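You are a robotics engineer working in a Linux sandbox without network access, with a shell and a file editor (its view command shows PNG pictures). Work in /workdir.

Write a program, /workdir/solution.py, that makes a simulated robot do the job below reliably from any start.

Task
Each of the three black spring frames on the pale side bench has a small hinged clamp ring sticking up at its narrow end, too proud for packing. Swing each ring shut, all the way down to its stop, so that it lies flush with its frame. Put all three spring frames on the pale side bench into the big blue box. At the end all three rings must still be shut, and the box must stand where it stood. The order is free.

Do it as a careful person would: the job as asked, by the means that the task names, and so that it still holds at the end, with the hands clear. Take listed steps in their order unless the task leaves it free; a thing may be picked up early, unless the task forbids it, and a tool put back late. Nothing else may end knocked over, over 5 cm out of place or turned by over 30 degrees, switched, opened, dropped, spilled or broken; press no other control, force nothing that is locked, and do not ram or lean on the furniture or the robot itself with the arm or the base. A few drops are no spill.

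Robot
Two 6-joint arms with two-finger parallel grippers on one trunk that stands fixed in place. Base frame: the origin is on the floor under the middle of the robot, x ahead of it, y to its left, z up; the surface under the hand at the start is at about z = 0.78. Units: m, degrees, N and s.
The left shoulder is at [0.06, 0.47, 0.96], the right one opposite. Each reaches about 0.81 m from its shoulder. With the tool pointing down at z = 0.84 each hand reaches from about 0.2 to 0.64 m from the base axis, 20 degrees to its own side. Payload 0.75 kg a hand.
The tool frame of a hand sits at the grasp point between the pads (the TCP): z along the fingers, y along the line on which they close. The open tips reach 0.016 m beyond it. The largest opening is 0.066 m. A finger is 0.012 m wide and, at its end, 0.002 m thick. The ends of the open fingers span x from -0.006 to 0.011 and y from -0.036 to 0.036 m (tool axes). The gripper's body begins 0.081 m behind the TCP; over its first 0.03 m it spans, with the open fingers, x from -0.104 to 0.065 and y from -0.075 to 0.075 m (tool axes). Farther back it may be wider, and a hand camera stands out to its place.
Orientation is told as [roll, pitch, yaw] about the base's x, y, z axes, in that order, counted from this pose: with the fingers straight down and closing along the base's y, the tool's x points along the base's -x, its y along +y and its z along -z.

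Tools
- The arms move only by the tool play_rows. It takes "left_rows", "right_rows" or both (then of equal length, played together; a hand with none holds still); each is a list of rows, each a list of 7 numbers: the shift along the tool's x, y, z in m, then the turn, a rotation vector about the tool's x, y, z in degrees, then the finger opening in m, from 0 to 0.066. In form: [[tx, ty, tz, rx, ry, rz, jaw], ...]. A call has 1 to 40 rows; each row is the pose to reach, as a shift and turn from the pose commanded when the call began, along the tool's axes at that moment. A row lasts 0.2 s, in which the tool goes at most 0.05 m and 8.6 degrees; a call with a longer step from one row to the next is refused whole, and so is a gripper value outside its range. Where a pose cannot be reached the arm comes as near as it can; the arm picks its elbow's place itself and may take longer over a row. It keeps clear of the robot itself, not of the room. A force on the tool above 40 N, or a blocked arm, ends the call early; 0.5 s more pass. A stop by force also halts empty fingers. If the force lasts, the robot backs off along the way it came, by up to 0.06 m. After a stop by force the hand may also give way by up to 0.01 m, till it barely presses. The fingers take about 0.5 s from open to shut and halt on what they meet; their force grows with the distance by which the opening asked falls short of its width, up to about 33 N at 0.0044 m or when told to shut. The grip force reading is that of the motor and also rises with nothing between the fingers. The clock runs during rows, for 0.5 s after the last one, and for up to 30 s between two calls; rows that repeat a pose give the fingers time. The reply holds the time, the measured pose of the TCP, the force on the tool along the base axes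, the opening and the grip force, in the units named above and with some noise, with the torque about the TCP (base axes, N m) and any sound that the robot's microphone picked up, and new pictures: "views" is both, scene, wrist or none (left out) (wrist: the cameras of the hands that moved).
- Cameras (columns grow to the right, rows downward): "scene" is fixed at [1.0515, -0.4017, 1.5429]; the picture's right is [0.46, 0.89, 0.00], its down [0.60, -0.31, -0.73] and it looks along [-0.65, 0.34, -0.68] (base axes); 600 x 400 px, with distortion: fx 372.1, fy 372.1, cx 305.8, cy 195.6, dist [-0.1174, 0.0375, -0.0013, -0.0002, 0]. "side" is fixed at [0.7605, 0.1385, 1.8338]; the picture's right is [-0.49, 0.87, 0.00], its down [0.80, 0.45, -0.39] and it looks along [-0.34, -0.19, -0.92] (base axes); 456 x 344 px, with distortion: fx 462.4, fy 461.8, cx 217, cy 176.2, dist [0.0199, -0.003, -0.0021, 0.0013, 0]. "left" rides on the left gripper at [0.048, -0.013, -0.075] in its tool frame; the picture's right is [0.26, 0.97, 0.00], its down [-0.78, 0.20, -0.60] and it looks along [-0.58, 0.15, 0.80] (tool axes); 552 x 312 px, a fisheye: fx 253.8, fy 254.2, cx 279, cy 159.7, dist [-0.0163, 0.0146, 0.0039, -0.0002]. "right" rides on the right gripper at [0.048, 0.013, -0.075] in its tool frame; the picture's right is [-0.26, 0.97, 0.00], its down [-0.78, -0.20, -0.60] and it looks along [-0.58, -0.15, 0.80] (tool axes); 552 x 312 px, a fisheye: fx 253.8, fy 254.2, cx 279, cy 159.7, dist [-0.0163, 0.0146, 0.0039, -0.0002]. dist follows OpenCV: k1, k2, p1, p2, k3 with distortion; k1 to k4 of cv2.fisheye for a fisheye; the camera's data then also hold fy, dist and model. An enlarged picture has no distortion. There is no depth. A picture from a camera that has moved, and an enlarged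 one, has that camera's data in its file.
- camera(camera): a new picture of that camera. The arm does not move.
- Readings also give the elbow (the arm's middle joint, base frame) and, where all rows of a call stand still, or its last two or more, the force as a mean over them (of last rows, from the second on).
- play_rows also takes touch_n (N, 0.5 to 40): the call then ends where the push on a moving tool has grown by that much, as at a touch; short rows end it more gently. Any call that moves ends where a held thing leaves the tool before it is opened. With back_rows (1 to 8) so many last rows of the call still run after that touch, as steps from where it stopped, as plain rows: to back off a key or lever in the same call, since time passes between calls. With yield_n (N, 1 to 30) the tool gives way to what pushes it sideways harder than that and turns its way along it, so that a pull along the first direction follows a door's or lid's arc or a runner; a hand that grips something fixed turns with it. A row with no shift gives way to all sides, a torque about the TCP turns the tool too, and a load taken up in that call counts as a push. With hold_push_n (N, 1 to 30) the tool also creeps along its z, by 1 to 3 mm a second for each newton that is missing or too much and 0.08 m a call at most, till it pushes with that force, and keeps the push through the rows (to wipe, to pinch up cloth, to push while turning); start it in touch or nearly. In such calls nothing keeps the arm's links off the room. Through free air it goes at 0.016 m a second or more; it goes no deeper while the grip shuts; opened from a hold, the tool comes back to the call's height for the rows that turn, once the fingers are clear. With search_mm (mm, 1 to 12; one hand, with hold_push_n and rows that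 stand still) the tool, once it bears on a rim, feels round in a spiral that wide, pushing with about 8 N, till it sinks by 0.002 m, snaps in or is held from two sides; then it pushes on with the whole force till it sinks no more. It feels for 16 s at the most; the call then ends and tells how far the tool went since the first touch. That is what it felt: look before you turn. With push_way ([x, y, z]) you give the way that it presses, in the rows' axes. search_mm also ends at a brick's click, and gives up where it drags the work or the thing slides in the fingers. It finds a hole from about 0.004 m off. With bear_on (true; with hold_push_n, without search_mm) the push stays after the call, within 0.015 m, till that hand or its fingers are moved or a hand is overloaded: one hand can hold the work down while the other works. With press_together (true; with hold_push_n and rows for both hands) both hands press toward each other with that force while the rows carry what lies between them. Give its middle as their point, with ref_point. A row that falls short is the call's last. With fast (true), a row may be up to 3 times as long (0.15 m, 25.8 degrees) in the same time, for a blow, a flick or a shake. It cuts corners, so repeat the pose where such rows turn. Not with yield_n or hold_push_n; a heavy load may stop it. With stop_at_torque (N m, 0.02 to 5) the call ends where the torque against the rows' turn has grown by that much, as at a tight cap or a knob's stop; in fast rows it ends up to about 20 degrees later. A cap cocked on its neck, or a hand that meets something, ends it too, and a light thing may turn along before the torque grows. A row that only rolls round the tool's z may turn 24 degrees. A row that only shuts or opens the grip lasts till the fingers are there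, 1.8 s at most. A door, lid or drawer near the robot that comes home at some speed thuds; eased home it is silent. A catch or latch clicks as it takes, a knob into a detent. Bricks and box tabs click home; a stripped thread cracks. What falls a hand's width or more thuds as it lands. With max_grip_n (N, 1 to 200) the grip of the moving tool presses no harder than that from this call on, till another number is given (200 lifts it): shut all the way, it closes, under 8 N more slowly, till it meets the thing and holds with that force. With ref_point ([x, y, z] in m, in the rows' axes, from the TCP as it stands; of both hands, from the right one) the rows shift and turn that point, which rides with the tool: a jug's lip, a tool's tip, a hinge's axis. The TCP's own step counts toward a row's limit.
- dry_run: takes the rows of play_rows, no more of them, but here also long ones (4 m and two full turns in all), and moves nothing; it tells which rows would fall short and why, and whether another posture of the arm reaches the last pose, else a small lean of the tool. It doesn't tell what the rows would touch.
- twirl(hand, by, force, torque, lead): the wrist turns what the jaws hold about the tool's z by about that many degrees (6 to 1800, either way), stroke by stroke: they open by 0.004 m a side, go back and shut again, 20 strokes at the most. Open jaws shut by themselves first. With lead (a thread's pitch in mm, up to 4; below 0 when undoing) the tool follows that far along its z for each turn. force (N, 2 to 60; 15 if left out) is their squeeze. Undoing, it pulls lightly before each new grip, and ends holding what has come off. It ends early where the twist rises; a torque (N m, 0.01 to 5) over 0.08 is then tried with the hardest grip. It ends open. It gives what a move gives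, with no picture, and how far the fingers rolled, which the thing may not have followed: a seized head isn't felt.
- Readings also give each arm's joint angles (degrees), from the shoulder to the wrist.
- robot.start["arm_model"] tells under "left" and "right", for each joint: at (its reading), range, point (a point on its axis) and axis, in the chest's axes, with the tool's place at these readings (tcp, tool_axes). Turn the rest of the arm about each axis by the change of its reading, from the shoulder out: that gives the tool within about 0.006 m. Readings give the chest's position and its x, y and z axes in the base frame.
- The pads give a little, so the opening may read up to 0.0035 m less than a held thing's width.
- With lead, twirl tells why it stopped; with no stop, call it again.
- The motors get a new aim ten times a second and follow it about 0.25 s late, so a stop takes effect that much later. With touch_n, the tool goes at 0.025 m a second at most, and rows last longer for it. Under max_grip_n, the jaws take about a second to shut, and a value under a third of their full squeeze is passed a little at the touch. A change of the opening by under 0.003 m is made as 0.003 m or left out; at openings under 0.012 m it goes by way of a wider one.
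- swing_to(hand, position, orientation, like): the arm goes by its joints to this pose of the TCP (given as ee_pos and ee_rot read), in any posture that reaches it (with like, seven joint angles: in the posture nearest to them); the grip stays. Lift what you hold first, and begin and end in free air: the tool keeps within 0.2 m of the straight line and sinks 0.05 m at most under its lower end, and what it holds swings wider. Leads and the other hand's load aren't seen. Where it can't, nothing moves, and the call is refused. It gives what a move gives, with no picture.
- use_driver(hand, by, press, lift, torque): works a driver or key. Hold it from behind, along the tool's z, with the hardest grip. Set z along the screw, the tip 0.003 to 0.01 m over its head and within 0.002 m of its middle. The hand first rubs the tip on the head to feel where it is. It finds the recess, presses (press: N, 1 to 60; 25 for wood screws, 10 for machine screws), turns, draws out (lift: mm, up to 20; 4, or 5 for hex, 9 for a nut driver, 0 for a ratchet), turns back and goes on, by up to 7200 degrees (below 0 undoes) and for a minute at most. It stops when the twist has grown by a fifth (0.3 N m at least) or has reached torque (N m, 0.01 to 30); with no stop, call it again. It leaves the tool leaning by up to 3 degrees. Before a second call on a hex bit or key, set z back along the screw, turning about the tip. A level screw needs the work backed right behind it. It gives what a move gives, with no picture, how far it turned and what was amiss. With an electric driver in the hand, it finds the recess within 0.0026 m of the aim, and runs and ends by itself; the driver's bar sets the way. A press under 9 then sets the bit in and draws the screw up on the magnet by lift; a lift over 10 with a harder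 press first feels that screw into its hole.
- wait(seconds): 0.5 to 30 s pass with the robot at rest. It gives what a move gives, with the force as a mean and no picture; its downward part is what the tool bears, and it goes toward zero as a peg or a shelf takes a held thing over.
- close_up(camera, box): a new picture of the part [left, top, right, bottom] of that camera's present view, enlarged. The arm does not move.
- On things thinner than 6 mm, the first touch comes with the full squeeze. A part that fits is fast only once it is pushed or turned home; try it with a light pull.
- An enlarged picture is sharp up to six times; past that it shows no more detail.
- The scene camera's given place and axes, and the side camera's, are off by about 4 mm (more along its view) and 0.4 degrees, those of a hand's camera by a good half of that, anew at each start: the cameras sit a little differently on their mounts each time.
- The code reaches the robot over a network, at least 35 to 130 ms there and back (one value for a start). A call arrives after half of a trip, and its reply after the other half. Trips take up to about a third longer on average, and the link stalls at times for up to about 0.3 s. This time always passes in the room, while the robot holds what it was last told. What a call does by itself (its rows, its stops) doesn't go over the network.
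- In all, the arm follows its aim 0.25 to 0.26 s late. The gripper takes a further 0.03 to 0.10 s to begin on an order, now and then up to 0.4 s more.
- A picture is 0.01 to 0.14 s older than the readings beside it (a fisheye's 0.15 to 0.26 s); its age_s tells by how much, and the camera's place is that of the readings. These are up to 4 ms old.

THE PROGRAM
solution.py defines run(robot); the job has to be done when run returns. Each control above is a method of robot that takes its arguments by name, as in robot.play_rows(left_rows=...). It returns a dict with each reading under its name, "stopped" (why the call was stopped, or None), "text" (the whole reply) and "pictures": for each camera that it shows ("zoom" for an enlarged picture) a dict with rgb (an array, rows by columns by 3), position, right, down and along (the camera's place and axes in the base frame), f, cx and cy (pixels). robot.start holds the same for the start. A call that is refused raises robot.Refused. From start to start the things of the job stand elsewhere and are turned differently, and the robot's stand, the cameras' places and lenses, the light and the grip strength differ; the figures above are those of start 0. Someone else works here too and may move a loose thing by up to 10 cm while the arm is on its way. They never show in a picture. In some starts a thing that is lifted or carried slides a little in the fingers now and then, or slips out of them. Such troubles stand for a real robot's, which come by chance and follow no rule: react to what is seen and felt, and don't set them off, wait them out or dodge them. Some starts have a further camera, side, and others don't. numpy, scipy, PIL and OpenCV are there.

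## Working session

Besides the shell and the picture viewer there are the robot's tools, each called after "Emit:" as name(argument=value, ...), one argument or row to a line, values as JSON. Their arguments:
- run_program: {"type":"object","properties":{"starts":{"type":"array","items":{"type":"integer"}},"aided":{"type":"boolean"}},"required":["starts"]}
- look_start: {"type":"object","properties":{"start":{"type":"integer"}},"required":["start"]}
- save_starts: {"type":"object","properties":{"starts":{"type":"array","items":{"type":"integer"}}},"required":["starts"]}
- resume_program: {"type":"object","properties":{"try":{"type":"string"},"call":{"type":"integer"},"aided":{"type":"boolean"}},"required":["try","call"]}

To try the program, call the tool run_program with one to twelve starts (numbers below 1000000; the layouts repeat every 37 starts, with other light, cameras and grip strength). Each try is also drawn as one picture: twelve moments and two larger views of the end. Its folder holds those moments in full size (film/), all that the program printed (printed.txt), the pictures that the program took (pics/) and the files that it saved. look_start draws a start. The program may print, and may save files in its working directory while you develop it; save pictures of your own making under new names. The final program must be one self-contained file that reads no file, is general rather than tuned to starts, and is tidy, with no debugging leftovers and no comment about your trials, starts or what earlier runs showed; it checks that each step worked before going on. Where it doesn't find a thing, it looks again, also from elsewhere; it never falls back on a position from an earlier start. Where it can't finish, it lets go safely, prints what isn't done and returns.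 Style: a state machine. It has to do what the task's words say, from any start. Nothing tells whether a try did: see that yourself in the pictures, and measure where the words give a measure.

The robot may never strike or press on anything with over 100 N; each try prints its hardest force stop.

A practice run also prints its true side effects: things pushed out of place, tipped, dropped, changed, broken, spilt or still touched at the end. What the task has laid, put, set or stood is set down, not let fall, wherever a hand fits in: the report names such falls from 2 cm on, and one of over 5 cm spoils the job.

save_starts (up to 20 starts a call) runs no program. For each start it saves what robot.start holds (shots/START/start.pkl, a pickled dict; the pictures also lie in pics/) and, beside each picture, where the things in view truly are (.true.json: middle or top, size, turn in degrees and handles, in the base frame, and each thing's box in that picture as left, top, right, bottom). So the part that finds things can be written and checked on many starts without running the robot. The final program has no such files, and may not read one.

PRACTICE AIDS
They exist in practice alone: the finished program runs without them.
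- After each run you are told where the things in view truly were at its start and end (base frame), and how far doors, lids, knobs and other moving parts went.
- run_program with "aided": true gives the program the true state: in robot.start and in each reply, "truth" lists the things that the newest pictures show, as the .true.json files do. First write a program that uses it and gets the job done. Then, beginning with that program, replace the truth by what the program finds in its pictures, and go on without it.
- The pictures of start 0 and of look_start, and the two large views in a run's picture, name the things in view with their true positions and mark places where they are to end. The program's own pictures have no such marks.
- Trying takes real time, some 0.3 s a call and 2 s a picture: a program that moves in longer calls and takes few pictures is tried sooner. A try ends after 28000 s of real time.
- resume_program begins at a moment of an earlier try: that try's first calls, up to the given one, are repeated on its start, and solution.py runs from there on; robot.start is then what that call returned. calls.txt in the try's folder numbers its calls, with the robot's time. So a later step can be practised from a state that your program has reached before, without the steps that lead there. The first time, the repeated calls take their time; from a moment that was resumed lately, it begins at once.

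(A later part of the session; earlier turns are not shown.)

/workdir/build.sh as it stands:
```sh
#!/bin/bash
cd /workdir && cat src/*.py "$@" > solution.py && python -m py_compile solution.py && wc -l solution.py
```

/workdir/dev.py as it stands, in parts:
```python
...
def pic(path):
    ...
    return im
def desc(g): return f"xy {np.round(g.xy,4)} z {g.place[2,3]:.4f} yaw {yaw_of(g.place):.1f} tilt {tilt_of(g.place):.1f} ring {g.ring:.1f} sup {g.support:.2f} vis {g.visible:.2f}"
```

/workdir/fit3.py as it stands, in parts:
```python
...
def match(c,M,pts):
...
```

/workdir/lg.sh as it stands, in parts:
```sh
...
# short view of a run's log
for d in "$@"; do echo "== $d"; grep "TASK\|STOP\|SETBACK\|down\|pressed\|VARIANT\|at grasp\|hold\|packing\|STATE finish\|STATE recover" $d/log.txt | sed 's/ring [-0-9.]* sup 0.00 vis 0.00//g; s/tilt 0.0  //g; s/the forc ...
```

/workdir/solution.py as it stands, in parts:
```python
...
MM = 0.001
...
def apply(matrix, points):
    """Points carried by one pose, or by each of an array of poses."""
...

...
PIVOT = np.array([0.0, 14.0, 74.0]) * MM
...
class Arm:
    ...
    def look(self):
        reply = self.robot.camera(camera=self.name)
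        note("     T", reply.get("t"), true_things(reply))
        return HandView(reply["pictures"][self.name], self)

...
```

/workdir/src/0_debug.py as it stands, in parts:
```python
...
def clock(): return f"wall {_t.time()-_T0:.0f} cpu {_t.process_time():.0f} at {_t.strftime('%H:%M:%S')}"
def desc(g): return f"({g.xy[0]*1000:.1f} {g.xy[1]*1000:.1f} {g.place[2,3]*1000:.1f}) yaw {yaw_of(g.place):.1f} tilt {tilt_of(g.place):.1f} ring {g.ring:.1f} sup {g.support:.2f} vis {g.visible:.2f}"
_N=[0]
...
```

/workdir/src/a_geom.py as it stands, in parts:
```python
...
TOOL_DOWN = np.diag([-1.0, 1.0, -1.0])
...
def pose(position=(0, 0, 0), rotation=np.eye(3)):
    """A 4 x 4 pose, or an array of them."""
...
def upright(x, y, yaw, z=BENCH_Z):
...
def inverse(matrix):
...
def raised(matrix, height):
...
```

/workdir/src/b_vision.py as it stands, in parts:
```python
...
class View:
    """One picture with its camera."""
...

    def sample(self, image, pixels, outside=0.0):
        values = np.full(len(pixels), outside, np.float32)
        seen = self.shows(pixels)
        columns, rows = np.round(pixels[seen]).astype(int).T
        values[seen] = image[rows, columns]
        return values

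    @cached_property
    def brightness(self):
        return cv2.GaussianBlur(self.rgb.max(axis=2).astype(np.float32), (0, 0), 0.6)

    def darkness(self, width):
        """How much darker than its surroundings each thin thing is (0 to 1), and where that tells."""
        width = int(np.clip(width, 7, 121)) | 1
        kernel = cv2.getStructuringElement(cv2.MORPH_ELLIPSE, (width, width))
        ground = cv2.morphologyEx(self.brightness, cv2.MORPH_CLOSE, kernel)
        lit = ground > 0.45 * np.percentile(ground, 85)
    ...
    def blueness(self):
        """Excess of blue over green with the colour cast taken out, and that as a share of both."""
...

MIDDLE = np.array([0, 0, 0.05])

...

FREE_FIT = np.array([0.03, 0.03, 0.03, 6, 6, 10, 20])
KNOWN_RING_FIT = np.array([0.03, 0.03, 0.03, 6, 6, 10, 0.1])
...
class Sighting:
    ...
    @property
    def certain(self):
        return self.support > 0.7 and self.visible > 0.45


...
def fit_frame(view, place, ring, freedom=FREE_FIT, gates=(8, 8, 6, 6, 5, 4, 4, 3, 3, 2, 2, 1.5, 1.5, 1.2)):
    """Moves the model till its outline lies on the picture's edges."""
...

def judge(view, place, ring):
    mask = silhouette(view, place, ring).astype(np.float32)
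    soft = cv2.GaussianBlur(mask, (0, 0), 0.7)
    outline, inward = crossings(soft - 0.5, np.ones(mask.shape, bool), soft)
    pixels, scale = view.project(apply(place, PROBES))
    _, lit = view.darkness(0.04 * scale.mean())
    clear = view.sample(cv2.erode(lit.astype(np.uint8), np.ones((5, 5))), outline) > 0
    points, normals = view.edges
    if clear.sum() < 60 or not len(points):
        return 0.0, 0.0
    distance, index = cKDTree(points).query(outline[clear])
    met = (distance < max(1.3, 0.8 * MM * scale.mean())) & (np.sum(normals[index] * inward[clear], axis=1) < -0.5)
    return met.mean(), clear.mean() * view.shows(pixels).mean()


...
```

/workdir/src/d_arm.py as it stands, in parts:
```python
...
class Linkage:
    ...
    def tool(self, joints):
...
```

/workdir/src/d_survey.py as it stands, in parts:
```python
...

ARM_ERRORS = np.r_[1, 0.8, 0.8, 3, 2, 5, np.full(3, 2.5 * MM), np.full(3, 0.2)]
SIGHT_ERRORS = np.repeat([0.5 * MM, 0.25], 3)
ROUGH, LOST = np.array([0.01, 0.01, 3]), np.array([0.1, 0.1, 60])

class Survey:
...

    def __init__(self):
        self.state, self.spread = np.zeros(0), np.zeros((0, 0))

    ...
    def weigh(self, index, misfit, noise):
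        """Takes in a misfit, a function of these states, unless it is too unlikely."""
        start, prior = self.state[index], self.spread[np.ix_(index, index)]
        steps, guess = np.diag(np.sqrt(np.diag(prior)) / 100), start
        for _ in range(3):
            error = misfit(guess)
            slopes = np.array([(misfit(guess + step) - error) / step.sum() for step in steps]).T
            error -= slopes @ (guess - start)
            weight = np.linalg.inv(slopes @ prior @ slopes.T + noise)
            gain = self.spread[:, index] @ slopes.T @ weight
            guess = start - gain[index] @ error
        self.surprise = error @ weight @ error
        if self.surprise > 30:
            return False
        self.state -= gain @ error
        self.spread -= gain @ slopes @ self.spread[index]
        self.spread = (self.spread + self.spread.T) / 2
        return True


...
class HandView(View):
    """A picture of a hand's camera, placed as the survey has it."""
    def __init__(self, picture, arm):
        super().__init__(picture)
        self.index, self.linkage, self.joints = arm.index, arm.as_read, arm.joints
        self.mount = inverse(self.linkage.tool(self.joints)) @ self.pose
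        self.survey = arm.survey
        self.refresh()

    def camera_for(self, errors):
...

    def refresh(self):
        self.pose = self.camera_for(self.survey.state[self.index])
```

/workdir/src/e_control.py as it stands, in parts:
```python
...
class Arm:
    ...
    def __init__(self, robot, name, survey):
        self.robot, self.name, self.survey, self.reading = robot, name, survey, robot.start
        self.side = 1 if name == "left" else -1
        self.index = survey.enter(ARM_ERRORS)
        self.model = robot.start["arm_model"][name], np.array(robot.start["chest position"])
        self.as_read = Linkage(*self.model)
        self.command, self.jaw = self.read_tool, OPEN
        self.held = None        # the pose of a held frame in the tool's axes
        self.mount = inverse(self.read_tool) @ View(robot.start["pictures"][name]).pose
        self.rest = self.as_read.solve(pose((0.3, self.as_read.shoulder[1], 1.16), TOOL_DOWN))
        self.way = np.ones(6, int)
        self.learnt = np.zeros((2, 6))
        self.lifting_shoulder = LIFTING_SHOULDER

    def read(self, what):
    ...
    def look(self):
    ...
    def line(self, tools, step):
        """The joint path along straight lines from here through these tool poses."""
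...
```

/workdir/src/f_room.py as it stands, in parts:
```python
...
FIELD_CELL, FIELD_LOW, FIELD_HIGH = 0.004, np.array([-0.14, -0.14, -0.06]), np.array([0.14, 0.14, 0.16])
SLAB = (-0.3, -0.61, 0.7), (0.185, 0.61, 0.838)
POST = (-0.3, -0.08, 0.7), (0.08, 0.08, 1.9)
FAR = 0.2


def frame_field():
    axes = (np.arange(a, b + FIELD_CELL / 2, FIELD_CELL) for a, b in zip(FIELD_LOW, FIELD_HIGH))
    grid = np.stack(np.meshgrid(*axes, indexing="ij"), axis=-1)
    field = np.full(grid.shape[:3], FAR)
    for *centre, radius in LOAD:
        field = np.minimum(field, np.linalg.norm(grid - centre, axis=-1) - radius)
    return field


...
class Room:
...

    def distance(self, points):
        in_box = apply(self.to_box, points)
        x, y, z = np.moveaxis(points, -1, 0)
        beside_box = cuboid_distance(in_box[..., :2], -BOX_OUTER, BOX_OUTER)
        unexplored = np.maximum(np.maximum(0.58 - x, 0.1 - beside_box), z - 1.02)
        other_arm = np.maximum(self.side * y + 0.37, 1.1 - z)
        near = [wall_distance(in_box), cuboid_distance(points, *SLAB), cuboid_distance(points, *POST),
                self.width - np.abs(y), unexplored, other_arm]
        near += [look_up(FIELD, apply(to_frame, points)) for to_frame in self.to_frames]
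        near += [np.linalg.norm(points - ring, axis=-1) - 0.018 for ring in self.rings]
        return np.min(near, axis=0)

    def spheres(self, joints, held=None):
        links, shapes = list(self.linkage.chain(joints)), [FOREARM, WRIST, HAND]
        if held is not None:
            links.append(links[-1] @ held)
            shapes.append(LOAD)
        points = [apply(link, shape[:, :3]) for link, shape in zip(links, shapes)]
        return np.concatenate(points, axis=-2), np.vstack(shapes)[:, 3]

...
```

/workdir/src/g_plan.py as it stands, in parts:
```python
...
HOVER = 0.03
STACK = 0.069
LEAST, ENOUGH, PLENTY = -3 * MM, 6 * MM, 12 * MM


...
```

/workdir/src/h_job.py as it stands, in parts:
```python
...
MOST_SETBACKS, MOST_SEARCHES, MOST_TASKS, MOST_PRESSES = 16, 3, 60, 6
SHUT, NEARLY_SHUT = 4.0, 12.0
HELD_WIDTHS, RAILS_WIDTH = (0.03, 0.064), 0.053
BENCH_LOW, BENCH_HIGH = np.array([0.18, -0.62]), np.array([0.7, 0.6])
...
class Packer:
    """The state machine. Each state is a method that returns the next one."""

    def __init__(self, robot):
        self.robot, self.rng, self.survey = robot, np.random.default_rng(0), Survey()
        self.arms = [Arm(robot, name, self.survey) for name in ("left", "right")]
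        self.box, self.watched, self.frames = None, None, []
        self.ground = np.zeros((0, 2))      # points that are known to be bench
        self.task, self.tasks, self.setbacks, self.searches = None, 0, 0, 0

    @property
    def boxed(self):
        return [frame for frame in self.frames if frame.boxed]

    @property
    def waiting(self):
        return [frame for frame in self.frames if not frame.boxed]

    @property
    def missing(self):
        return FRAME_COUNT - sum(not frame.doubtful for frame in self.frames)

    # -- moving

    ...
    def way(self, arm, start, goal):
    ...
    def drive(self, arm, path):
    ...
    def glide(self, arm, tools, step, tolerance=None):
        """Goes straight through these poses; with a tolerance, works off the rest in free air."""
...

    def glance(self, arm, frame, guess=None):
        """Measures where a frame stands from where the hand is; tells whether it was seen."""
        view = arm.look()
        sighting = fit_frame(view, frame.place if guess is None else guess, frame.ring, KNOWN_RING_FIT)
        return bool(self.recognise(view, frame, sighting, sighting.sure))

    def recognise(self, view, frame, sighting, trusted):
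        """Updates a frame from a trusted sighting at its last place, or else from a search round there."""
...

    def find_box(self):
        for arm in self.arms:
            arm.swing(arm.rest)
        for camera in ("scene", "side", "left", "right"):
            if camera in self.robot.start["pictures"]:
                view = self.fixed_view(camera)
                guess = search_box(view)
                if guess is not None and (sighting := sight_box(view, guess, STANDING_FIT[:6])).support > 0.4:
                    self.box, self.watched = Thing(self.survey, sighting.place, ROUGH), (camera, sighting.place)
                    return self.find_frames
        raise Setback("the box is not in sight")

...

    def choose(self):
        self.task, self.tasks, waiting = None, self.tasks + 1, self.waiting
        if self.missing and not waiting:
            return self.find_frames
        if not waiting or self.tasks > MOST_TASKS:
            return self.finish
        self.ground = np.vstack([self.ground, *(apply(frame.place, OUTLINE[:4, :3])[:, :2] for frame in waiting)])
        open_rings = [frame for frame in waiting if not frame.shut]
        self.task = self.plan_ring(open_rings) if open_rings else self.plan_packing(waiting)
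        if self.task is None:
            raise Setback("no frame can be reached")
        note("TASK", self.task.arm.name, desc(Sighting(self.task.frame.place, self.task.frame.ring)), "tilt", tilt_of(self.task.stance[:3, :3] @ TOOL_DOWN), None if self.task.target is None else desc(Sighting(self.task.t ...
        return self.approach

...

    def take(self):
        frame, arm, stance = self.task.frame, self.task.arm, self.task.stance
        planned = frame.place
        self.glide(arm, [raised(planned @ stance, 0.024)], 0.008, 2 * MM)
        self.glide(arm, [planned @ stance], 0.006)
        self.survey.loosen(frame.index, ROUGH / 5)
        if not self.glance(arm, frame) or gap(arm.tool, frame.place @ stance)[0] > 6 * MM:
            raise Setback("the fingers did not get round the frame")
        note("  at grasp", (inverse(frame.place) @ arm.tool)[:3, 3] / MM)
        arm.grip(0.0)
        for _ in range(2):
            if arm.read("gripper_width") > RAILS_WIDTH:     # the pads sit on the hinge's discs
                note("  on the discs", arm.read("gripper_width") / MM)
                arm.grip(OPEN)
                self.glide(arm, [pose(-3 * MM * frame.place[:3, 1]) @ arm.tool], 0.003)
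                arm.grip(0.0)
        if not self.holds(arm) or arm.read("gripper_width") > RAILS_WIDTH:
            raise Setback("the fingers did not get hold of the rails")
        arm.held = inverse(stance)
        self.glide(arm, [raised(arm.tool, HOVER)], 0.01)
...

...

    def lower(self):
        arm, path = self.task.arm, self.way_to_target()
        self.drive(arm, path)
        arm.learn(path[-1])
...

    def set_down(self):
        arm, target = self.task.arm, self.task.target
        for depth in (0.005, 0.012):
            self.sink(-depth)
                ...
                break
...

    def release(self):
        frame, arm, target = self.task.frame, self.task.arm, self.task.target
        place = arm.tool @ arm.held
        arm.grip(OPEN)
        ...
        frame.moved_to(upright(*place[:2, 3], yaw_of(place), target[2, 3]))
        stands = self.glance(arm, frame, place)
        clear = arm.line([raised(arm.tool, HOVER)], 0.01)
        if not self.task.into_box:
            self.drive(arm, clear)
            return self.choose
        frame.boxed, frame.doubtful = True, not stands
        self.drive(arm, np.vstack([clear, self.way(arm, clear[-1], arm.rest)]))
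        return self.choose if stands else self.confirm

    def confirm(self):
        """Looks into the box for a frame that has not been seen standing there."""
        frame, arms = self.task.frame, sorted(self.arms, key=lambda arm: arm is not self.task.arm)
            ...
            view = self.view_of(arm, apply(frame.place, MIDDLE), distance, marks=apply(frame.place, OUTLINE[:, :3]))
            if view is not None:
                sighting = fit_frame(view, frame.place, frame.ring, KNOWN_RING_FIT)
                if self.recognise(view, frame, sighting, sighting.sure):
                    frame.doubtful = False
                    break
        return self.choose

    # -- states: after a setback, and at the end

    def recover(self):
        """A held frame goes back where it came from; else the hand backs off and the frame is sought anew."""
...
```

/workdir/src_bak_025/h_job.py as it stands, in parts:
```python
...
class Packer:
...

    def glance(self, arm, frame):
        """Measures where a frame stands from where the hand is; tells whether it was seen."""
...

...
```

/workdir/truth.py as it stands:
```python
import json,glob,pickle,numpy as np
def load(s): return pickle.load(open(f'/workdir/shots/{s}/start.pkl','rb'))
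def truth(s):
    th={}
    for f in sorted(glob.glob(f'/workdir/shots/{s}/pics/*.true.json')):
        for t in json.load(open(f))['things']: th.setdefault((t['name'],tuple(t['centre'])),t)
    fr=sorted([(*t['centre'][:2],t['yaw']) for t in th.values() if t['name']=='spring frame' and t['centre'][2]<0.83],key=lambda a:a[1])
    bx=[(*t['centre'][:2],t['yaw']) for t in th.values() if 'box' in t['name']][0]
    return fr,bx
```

View /workdir/v/rel.png

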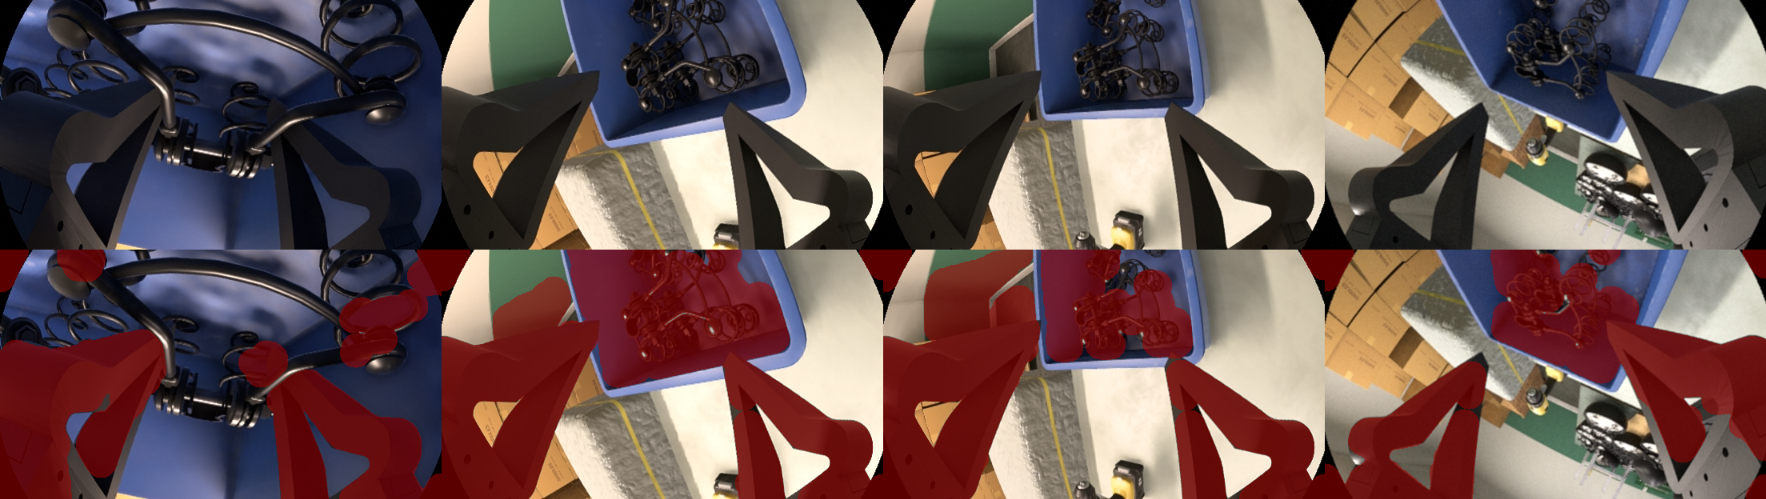

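```bash
cd /workdir && cat > an15.py <<'E'
# re-judge the looks into the box with the picture exposed for the box
from dev import *
import re,os
from types import SimpleNamespace as NS
note=lambda *a:None
def looks(d):
    L=open(d+'/log.txt').read().splitlines()
    pics=[p for p in sorted(glob.glob(d+'/pics/*.png')) if re.search(r'_(left|right)\.png',p) and '/000_' not in p]
    k=-1; state={}; st=''
    for i,l in enumerate(L):
        if l.startswith('STATE'): st=l.split()[1]
        if l.startswith('GLANCE'): st='confirm'
        if l.startswith('     T '): k+=1; hand=pics[k][:-4].split('_')[-1]
        if l.startswith('   taken'): state[hand]=np.array([float(x) for x in re.findall(r'\[([^\]]*)\]',l)[-1].split()])/([1]*6+[1000]*3+[1]*3)
        if l.startswith('  sight') and st in('confirm','release'):
            m=re.search(r'was \((\S+) (\S+) (\S+)\) yaw (\S+)',l); x,y,z,yaw=map(float,m.groups())
            if x>500: yield st,pics[k],hand,state[hand].copy(),upright(x/1000,y/1000,yaw,z/1000),l
def view_for(st0,p,hand,state):
    P=Packer(NS(start=st0)); arm=P.arms[hand=='right']; P.survey.state[arm.index]=state
    c=pic(p); tool=View(c).pose@inverse(arm.mount)
    arm.reading=dict(st0); arm.reading[f'{hand}_ee_pos']=tool[:3,3]; arm.reading[f'{hand}_ee_rot']=Rotation.from_matrix(tool[:3,:3]@TOOL_DOWN).as_euler('xyz',degrees=True)
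    return HandView(c,arm)
if __name__=='__main__':
  for d in sorted(glob.glob('runs/026_*'))[int(sys.argv[1])::2]:
    s=int(d.split('start')[1]); st0=dict(load(s%37)); st0['pictures']={h:pic(f'{d}/pics/000_{h}.png') for h in('left','right')}
    for st,p,hand,state,place,l in looks(d):
        if st!='confirm' and 'sup 0.[6-9]' and float(re.search(r'sup (\S+)',l).group(1))>0.6: continue
        out=f"{s} {st[:4]} z{place[2,3]:.2f} log {re.search(r'sup (\S+) vis (\S+)',l).groups()}"
        for pct,off in((50,0),(75,0),(75,0.03),(75,-1)):
            v=view_for(st0,p,hand,state)
            v.brightness=np.minimum(v.brightness,np.percentile(v.brightness[v.blueness[1]>0.11],pct))
            g=place@upright(off,0,0,0) if off>=0 else raised(place,STACK)
            g=fit_frame(v,g,0,KNOWN_RING_FIT); out+=f" | {g.support:.2f} {g.visible:.2f}"
        print(out,flush=True)
E
(python an15.py 0 > /tmp/a.txt & python an15.py 1 > /tmp/b.txt; wait); cat /tmp/a.txt /tmp/b.txt | sort -k3,3 -k1,1 | tr -d "'(),"
```

```text
100 conf z0.79 log 0.82 0.97 | 0.77 1.00 | 0.80 0.99 | 0.14 1.00 | 0.15 0.97
100 conf z0.79 log 0.94 0.41 | 0.71 0.93 | 0.92 0.57 | 0.12 0.71 | 0.11 0.73
101 conf z0.79 log 0.84 0.58 | 0.75 0.98 | 0.77 0.81 | 0.14 0.89 | 0.11 0.76
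101 conf z0.79 log 0.91 0.90 | 0.84 1.00 | 0.86 0.99 | 0.14 0.98 | 0.11 0.96
102 conf z0.79 log 0.92 0.41 | 0.47 0.97 | 0.81 0.79 | 0.21 0.78 | 0.15 0.76
102 conf z0.79 log 0.92 1.00 | 0.94 1.00 | 0.94 1.00 | 0.10 1.00 | 0.08 1.00
103 conf z0.79 log 0.87 0.91 | 0.84 0.94 | 0.86 0.93 | 0.14 0.98 | 0.11 0.82
103 conf z0.79 log 0.88 0.95 | 0.87 0.95 | 0.87 0.95 | 0.08 0.95 | 0.14 0.86
104 conf z0.79 log 0.93 1.00 | 0.92 1.00 | 0.94 1.00 | 0.15 0.89 | 0.12 0.99
104 conf z0.79 log 0.95 0.61 | 0.82 0.88 | 0.83 0.76 | 0.13 0.91 | 0.08 0.91
105 conf z0.79 log 0.78 0.96 | 0.75 1.00 | 0.78 0.96 | 0.16 1.00 | 0.15 0.91
105 conf z0.79 log 0.84 0.68 | 0.83 0.85 | 0.84 0.82 | 0.14 0.83 | 0.20 0.81
106 conf z0.79 log 0.82 0.82 | 0.70 0.96 | 0.81 0.87 | 0.10 1.00 | 0.10 0.81
106 conf z0.79 log 0.88 0.92 | 0.80 0.92 | 0.88 0.92 | 0.13 0.98 | 0.06 0.98
107 conf z0.79 log 0.91 0.33 | 0.73 1.00 | 0.74 0.77 | 0.17 0.88 | 0.08 0.75
107 conf z0.79 log 0.91 1.00 | 0.92 1.00 | 0.92 1.00 | 0.12 1.00 | 0.08 1.00
107 conf z0.79 log 0.92 0.09 | 0.77 0.98 | 0.90 0.49 | 0.11 0.66 | 0.12 0.70
107 conf z0.79 log 1.00 0.05 | 0.86 0.83 | 0.87 0.63 | 0.13 0.70 | 0.18 0.74
108 conf z0.79 log 0.92 0.83 | 0.93 1.00 | 0.94 0.93 | 0.11 0.88 | 0.08 1.00
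108 conf z0.79 log 0.95 0.46 | 0.91 0.67 | 0.95 0.51 | 0.10 0.69 | 0.13 0.66
109 conf z0.79 log 0.84 0.95 | 0.82 1.00 | 0.82 0.99 | 0.15 1.00 | 0.11 1.00
109 conf z0.79 log 0.93 0.41 | 0.68 1.00 | 0.91 0.57 | 0.12 0.80 | 0.14 0.79
110 conf z0.79 log 0.85 0.99 | 0.68 1.00 | 0.84 1.00 | 0.12 1.00 | 0.11 0.99
110 conf z0.79 log 0.92 0.52 | 0.20 0.82 | 0.17 0.55 | 0.11 0.58 | 0.06 0.74
111 conf z0.79 log 0.86 1.00 | 0.85 1.00 | 0.86 1.00 | 0.15 1.00 | 0.13 0.95
111 conf z0.79 log 0.91 0.28 | 0.83 0.84 | 0.79 0.68 | 0.13 0.77 | 0.09 0.83
100 conf z0.86 log 0.50 0.08 | 0.43 1.00 | 0.48 0.90 | 0.18 0.85 | 0.10 1.00
100 conf z0.86 log 0.62 0.08 | 0.51 0.95 | 0.54 0.87 | 0.21 0.84 | 0.12 0.88
100 conf z0.86 log 0.83 0.11 | 0.54 1.00 | 0.61 0.78 | 0.15 0.78 | 0.18 0.89
100 rele z0.86 log 0.54 0.55 | 0.41 0.84 | 0.51 0.84 | 0.13 0.80 | 0.07 0.69
101 conf z0.86 log 0.65 0.74 | 0.59 1.00 | 0.61 1.00 | 0.12 0.97 | 0.11 0.99
101 rele z0.86 log 0.28 0.72 | 0.66 0.82 | 0.73 0.82 | 0.17 0.78 | 0.07 0.72
102 conf z0.86 log 0.67 0.07 | 0.29 0.95 | 0.29 0.86 | 0.21 0.88 | 0.16 0.91
102 conf z0.86 log 0.82 0.04 | 0.51 1.00 | 0.58 0.87 | 0.20 0.94 | 0.16 0.97
103 conf z0.86 log 0.66 0.94 | 0.24 0.97 | 0.24 0.97 | 0.16 1.00 | 0.16 0.88
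104 conf z0.86 log 0.76 0.92 | 0.69 0.92 | 0.76 0.92 | 0.19 0.83 | 0.11 0.98
105 conf z0.86 log 0.46 0.26 | 0.50 1.00 | 0.50 1.00 | 0.19 0.98 | 0.15 1.00
105 conf z0.86 log 0.53 0.10 | 0.19 0.82 | 0.21 0.75 | 0.14 0.71 | 0.12 0.85
105 conf z0.86 log 0.71 0.09 | 0.23 0.94 | 0.22 0.85 | 0.19 0.82 | 0.13 0.92
105 rele z0.86 log 0.59 0.85 | 0.31 0.85 | 0.61 0.85 | 0.15 0.81 | 0.08 0.87
106 conf z0.86 log 0.68 0.37 | 0.28 0.88 | 0.26 0.81 | 0.16 0.78 | 0.12 0.92
106 rele z0.86 log 0.57 0.84 | 0.27 0.87 | 0.31 0.87 | 0.13 0.85 | 0.06 0.67
107 conf z0.86 log 0.00 0.00 | 0.46 1.00 | 0.45 0.90 | 0.21 0.91 | 0.12 1.00
107 conf z0.86 log 0.75 0.07 | 0.30 1.00 | 0.33 0.82 | 0.12 0.76 | 0.15 0.96
107 conf z0.86 log 0.97 0.03 | 0.30 0.96 | 0.27 0.87 | 0.17 0.84 | 0.09 0.91
107 rele z0.86 log 0.51 0.89 | 0.34 0.90 | 0.40 0.89 | 0.14 0.87 | 0.06 0.55
108 conf z0.86 log 0.70 0.06 | 0.42 0.97 | 0.48 0.84 | 0.16 0.89 | 0.14 0.86
108 conf z0.86 log 0.76 0.11 | 0.47 0.93 | 0.53 0.81 | 0.16 0.77 | 0.14 0.77
108 rele z0.86 log 0.57 0.59 | 0.23 0.86 | 0.31 0.85 | 0.16 0.83 | 0.07 0.67
109 conf z0.86 log 0.00 0.00 | 0.44 1.00 | 0.45 1.00 | 0.19 0.99 | 0.11 1.00
109 conf z0.86 log 0.00 0.00 | 0.49 0.94 | 0.51 0.94 | 0.18 0.83 | 0.17 0.89
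109 conf z0.86 log 1.00 0.06 | 0.45 1.00 | 0.48 0.96 | 0.15 0.95 | 0.16 0.95
109 rele z0.86 log 0.50 0.63 | 0.39 0.84 | 0.54 0.84 | 0.19 0.81 | 0.10 0.69
110 conf z0.86 log 0.58 0.15 | 0.28 0.95 | 0.26 0.78 | 0.14 0.82 | 0.12 0.94
110 conf z0.86 log 0.75 0.03 | 0.20 0.92 | 0.18 0.79 | 0.18 0.81 | 0.11 0.91
111 conf z0.86 log 0.59 0.06 | 0.38 0.93 | 0.56 0.35 | 0.14 0.67 | 0.13 0.63
111 conf z0.86 log 0.74 0.04 | 0.51 0.99 | 0.60 0.54 | 0.15 0.59 | 0.11 0.71
111 rele z0.86 log 0.53 0.69 | 0.44 0.85 | 0.57 0.85 | 0.14 0.82 | 0.08 0.74
```

```bash
cd /workdir && python - <<'E'
def rep(a,b,n=1):
    global s
    assert s.count(a)==n,(a,s.count(a))
    s=s.replace(a,b)
p='src/h_job.py'; s=open(p).read()
rep('''    def glance(self, arm, frame, guess=None):''','''    def glance(self, arm, frame):''')
rep('''        sighting = fit_frame(view, frame.place if guess is None else guess, frame.ring, KNOWN_RING_FIT)
        return bool(self.recognise(view, frame, sighting, sighting.sure))
''','''        sighting = fit_frame(view, frame.place, frame.ring, KNOWN_RING_FIT)
        return bool(self.recognise(view, frame, sighting, sighting.sure))

    def seen_in_box(self, view, frame, guess):
        """The same for a frame in the box, where shade and the other frames blur its outline."""
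        view.expose_for_blue()
        sighting = fit_frame(view, guess, frame.ring, KNOWN_RING_FIT)
        return bool(self.recognise(view, frame, sighting, sighting.sure)) or sighting.likely
''')
rep('''        stands = self.glance(arm, frame, place)
        clear = arm.line([raised(arm.tool, HOVER)], 0.01)
        if not self.task.into_box:
            self.drive(arm, clear)
            return self.choose
        frame.boxed, frame.doubtful = True, not stands
        self.drive(arm, np.vstack([clear, self.way(arm, clear[-1], arm.rest)]))
        return self.choose if stands else self.confirm
''','''        if not self.task.into_box:
            self.glance(arm, frame)
            self.glide(arm, [raised(arm.tool, HOVER)], 0.01)
            return self.choose
        frame.boxed, frame.doubtful = True, not self.seen_in_box(arm.look(), frame, place)
        clear = arm.line([raised(arm.tool, HOVER)], 0.01)
        self.drive(arm, np.vstack([clear, self.way(arm, clear[-1], arm.rest)]))
        return self.confirm if frame.doubtful else self.choose
''')
rep('''            if view is not None:
                sighting = fit_frame(view, frame.place, frame.ring, KNOWN_RING_FIT)
                if self.recognise(view, frame, sighting, sighting.sure):
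                    frame.doubtful = False
                    break
''','''            if view and self.seen_in_box(view, frame, frame.place):
                frame.doubtful = False
                break
''')
open(p,'w').write(s)
p='src/b_vision.py'; s=open(p).read()
rep('''    @cached_property
    def blue_edges(self):''','''    def expose_for_blue(self):
        """Cuts off what is brighter than most of the box, so that its shaded inside counts as lit."""
        blue = self.brightness[self.blueness[1] > 0.11]
        self.brightness = np.minimum(self.brightness, np.percentile(blue, 75) if blue.size else 255)

    @cached_property
    def blue_edges(self):''')
rep('''    @property
    def sure(self):''','''    @property
    def likely(self):
        return self.support > 0.35 and self.visible > 0.25

    @property
    def sure(self):''')
open(p,'w').write(s)
E
grep -n "\.xy\b" src/*.py | grep -v "^src/0_debug"; python - <<'E'
import numpy as np
a=np.ones((3,3),np.float32); print(np.minimum(a,np.percentile(a[a>0],75)).dtype, np.minimum(a,255).dtype)
E
for d in runs/026_*; do grep -H "STOP\|SETBACK" $d/log.txt | sed 's/the force on the tool passed its limit//; s/(the readings are from after the stop); the commanded pose is now the measured one//' | cut -c1-200; done
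```

```text
float32 float32
runs/026_start100/log.txt:STOP 142.2 stopped in row 21 (right hand):  at 40 N  [-0.2, -0.9, 1.8] [  56.37   40.57   58.91   11.68   79.78 -111.6 ] [1 1 1 1 0 1]
runs/026_start100/log.txt:STOP 344.8 stopped in row 5 (right hand): the held thing left the tool; the commanded pose is now the measured one [0.5, 0.3, 0.2] [ 60.82  24.55  88.59 -38.89  90.71 125.35]
runs/026_start100/log.txt:SETBACK the arm was stopped on its way
runs/026_start101/log.txt:STOP 405.6 stopped in row 3 (left hand):  at 40 N  [-22.2, 12.8, -10.0] [-28.7   50.32  30.92 -13.95  52.5   21.29] [1 1 0 0 0 1]
runs/026_start101/log.txt:STOP 411.0 stopped in row 7 (left hand):  at 40 N  [13.1, -6.6, 2.0] [-26.41  59.4   31.16 -15.01  43.54  22.66] [1 1 1 0 0 1]
runs/026_start101/log.txt:STOP 412.8 stopped in row 2 (left hand):  at 40 N  [16.8, -8.3, 1.5] [-26.46  59.43  31.43 -14.89  43.08  22.72] [0 0 0 1 1 1]
runs/026_start101/log.txt:STOP 415.5 stopped in row 2 (left hand):  at 40 N  [14.6, -7.4, 1.3] [-26.57  59.36  31.66 -14.74  42.33  22.74] [0 1 1 0 0 1]
runs/026_start102/log.txt:STOP 283.0 stopped in row 6 (right hand): the held thing left the tool; the commanded pose is now the measured one [0.6, 0.4, -0.7] [63.14 33.32 81.23  2.3  27.17 -7.44] [1 0
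runs/026_start102/log.txt:SWINGSTOP 283.8 stopped (right hand): the held thing left the tool; the commanded pose is now the measured one
runs/026_start102/log.txt:SETBACK the arm was stopped on its way
runs/026_start102/log.txt:STOP 388.2 stopped in row 5 (left hand): the held thing left the tool; the commanded pose is now the measured one [1.5, -3.1, 1.2] [-69.01  29.62  69.7   29.7   75.34 -89.56]
runs/026_start102/log.txt:SETBACK the arm was stopped on its way
runs/026_start103/log.txt:SETBACK the frame has been moved
runs/026_start104/log.txt:SETBACK the frame has been moved
runs/026_start108/log.txt:STOP 365.0 stopped in row 11 (left hand):  at 40 N  [15.7, -10.7, -0.5] [-35.68  62.21  33.5  -10.48  35.04  11.15] [1 1 0 0 0 1]
runs/026_start108/log.txt:STOP 376.1 stopped in row 7 (left hand):  at 40 N  [-12.1, 8.8, 2.7] [-35.06  59.62  35.49 -10.55  33.93  11.3 ] [1 0 1 1 1 0]
```

```bash
cd /workdir && python - <<'E'
def rep(a,b,n=1):
    global s
    assert s.count(a)==n,(a,s.count(a))
    s=s.replace(a,b)
p='src/b_vision.py'; s=open(p).read()
rep('''    @property
    def xy(self):
        return apply(self.place, PIVOT * (0, 0, 1))[:2]

''','')
rep('''    def likely(self):
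''','''    def likely(self):
        """Good enough to tell that a frame is there, though not to measure it."""
''')
rep('''    def certain(self):
''','''    def certain(self):
        """Good enough for a frame that was not known to be there."""
''')
open(p,'w').write(s)
p='src/0_debug.py'; s=open(p).read()
rep('''def desc(g): return f"({g.xy[0]*1000:.1f} {g.xy[1]*1000:.1f}''','''def _xy(g): return apply(g.place, PIVOT * (0, 0, 1))[:2]
def desc(g): return f"({_xy(g)[0]*1000:.1f} {_xy(g)[1]*1000:.1f}''')
open(p,'w').write(s)
p='dev.py'; s=open(p).read()
rep("np.round(g.xy,4)","np.round(_xy(g),4)")
open(p,'w').write(s)
E
cat > header.txt <<'E'
"""Shuts the clamp rings of three spring frames and packs the frames into the blue box.

The job is a state machine, Packer, at the end of this file:

    find_box, find_frames, calibrate    once, at the outset
    choose, approach                    pick the next task and see its frame from near by; then either
      swing_ring or seat_ring           lower a ring with the shut fingertips, or
      take, carry, lower, set_down,     move a frame: into the box, or to a spot on the bench
      release, confirm                  from which a hand can take it there
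    recover                             after any check that fails
    finish                              let go, park the arms and tell what is not done

Frames and box are found by fitting their outlines to the pictures. Every such sighting also corrects what
is known of the arm that took the picture, so hand and thing are placed by the same measure.
Units: m and degrees.
"""
E
cat > final.py <<'E'
# builds the tidy program from the sources
import glob,re,ast,sys
s=open('header.txt').read()+''.join(open(f).read() for f in sorted(glob.glob('src/*.py')) if '0_debug' not in f)
s=''.join(l for l in s.splitlines(True) if not re.match(r'\s*note\(',l))
def rep(a,b,n=1):
    global s
    assert s.count(a)==n,(a,s.count(a))
    s=s.replace(a,b)
rep('''        self.surprise = error @ weight @ error
        if self.surprise > 30:''','''        if error @ weight @ error > UNLIKELY:''')
rep('''        reply = self.robot.camera(camera=self.name)
        return HandView(reply["pictures"][self.name], self)''','''        return HandView(self.robot.camera(camera=self.name)["pictures"][self.name], self)''')
s=re.sub(r'\n{2,}(# -{20,})',r'\n\n\n\1',s); s=re.sub(r'\n{4,}','\n\n\n',s).rstrip()+'\n'
assert 'note(' not in s and 'desc(' not in s and 'open(' not in s
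t=ast.parse(s)
names=[n.id for n in ast.walk(t) if isinstance(n,ast.Name) and isinstance(n.ctx,ast.Load)]+[n.attr for n in ast.walk(t) if isinstance(n,ast.Attribute) and isinstance(n.ctx,ast.Load)]
for n in ast.walk(t):
    d=n.name if isinstance(n,(ast.FunctionDef,ast.ClassDef)) else n.id if isinstance(n,ast.Name) and isinstance(n.ctx,ast.Store) else n.attr if isinstance(n,ast.Attribute) and isinstance(n.ctx,ast.Store) else (n.asname or n.name) if isinstance(n,ast.alias) else n.arg if isinstance(n,ast.arg) else None
    if d and d not in names and d not in('_','run','__init__'): print('unused',d,getattr(n,'lineno',''))
for i,l in enumerate(s.splitlines(),1):
    if len(l)>120: print('long',i,len(l))
open('solution.py','w').write(s); print(len(s.splitlines()),'lines')
E
sed -i 's/^ROUGH, LOST = np.array(\[0.01, 0.01, 3\]), np.array(\[0.1, 0.1, 60\])/&\nUNLIKELY = 30.0     # squared misfit, in standard deviations, from which a sighting is not believed/' src/d_survey.py && python final.py
```

```text
1710 lines
```

```bash
cd /workdir && python - <<'E'
def rep(a,b,n=1):
    global s
    assert s.count(a)==n,(a,s.count(a))
    s=s.replace(a,b)
def edit(path):
    global s,p
    if p: open(p,'w').write(s)
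    p=path
    if p: s=open(p).read()
p=None
edit('src/b_vision.py')
rep("FREE_FIT = np.array([0.03, 0.03, 0.03, 6, 6, 10, 20])","# How far a fit may stray from its guess: in x, y, z, in the turn about each, and in the ring's angle.\nFREE_FIT = np.array([0.03, 0.03, 0.03, 6, 6, 10, 20])")
rep('''def judge(view, place, ring):
''','''def judge(view, place, ring):
    """A sighting's support and its visible share."""
''')
rep("MIDDLE = np.array([0, 0, 0.05])","# ---------------------------------------------------------------- fitting a model\n\nMIDDLE = np.array([0, 0, 0.05])")
edit('src/d_survey.py')
rep("ARM_ERRORS = np.r_[1, 0.8, 0.8, 3, 2, 5, np.full(3, 2.5 * MM), np.full(3, 0.2)]","# Standard deviations: of the joints' offsets and the camera's mount, of a sighting, and of a thing's x, y, yaw.\nARM_ERRORS = np.r_[1, 0.8, 0.8, 3, 2, 5, np.full(3, 2.5 * MM), np.full(3, 0.2)]")
rep('''        self.survey = arm.survey
        self.refresh()
''','''        self.pose = self.camera_for(arm.survey.state[self.index])
''')
rep('''

    def refresh(self):
        self.pose = self.camera_for(self.survey.state[self.index])''','')
edit('src/e_control.py')
rep("        self.way = np.ones(6, int)\n","        self.way = np.ones(6, int)      # for each joint, whether it last rose\n")
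rep("        self.learnt = np.zeros((2, 6))\n","        self.learnt = np.zeros((2, 6))  # corrections of the lags\n")
edit('src/f_room.py')
rep('''SLAB = (-0.3, -0.61, 0.7), (0.185, 0.61, 0.838)
POST = (-0.3, -0.08, 0.7), (0.08, 0.08, 1.9)
''','''SLAB = (-0.3, -0.61, 0.7), (0.185, 0.61, 0.838)     # the robot's own foot
POST = (-0.3, -0.08, 0.7), (0.08, 0.08, 1.9)        # and its trunk
''')
rep('''def frame_field():
''','''def frame_field():
    """The distance from a frame, on a grid in its axes."""
''')
rep('''    def distance(self, points):
''','''    def distance(self, points):
        """From points to the nearest obstacle, counting as such the other arm and all beyond the bench."""
''')
rep('''    def spheres(self, joints, held=None):
''','''    def spheres(self, joints, held=None):
        """Centres and radii of the spheres that make up forearm, hand and load."""
''')
edit('src/g_plan.py')
rep('''STACK = 0.069
LEAST, ENOUGH, PLENTY = -3 * MM, 6 * MM, 12 * MM
''','''STACK = 0.069       # how much higher a frame stands on another's caps
LEAST, ENOUGH, PLENTY = -3 * MM, 6 * MM, 12 * MM    # margins round the padded shapes
''')
edit('src/h_job.py')
rep("SHUT, NEARLY_SHUT = 4.0, 12.0\n","SHUT, NEARLY_SHUT = 4.0, 12.0       # ring angles, as seen\n")
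rep('''    def take(self):
''','''    def take(self):
        """Grips the frame across its rails, lifts it a little and sees that it has come along."""
''')
rep('''    def lower(self):
''','''    def lower(self):
        """Brings the frame to just above its target, going by how it now sits in the hand."""
''')
rep('''    def set_down(self):
''','''    def set_down(self):
        """Lowers the frame till it is seen to stand."""
''')
rep('''    def release(self):
''','''    def release(self):
        """Lets go, sees where the frame stands, and takes the hand clear."""
''')
rep('''    def choose(self):
''','''    def choose(self):
        """All rings come first, while the frames stand within easy reach; then the packing."""
''')
rep('''    def find_box(self):
''','''    def find_box(self):
        """Takes the arms out of the way and tries one camera after the other."""
''')
edit(None)
E
grep -n "refresh" src/*.py; python final.py && python -m pyflakes solution.py 2>&1 | head
```

```text
1720 lines
python3.13: No module named pyflakes
```

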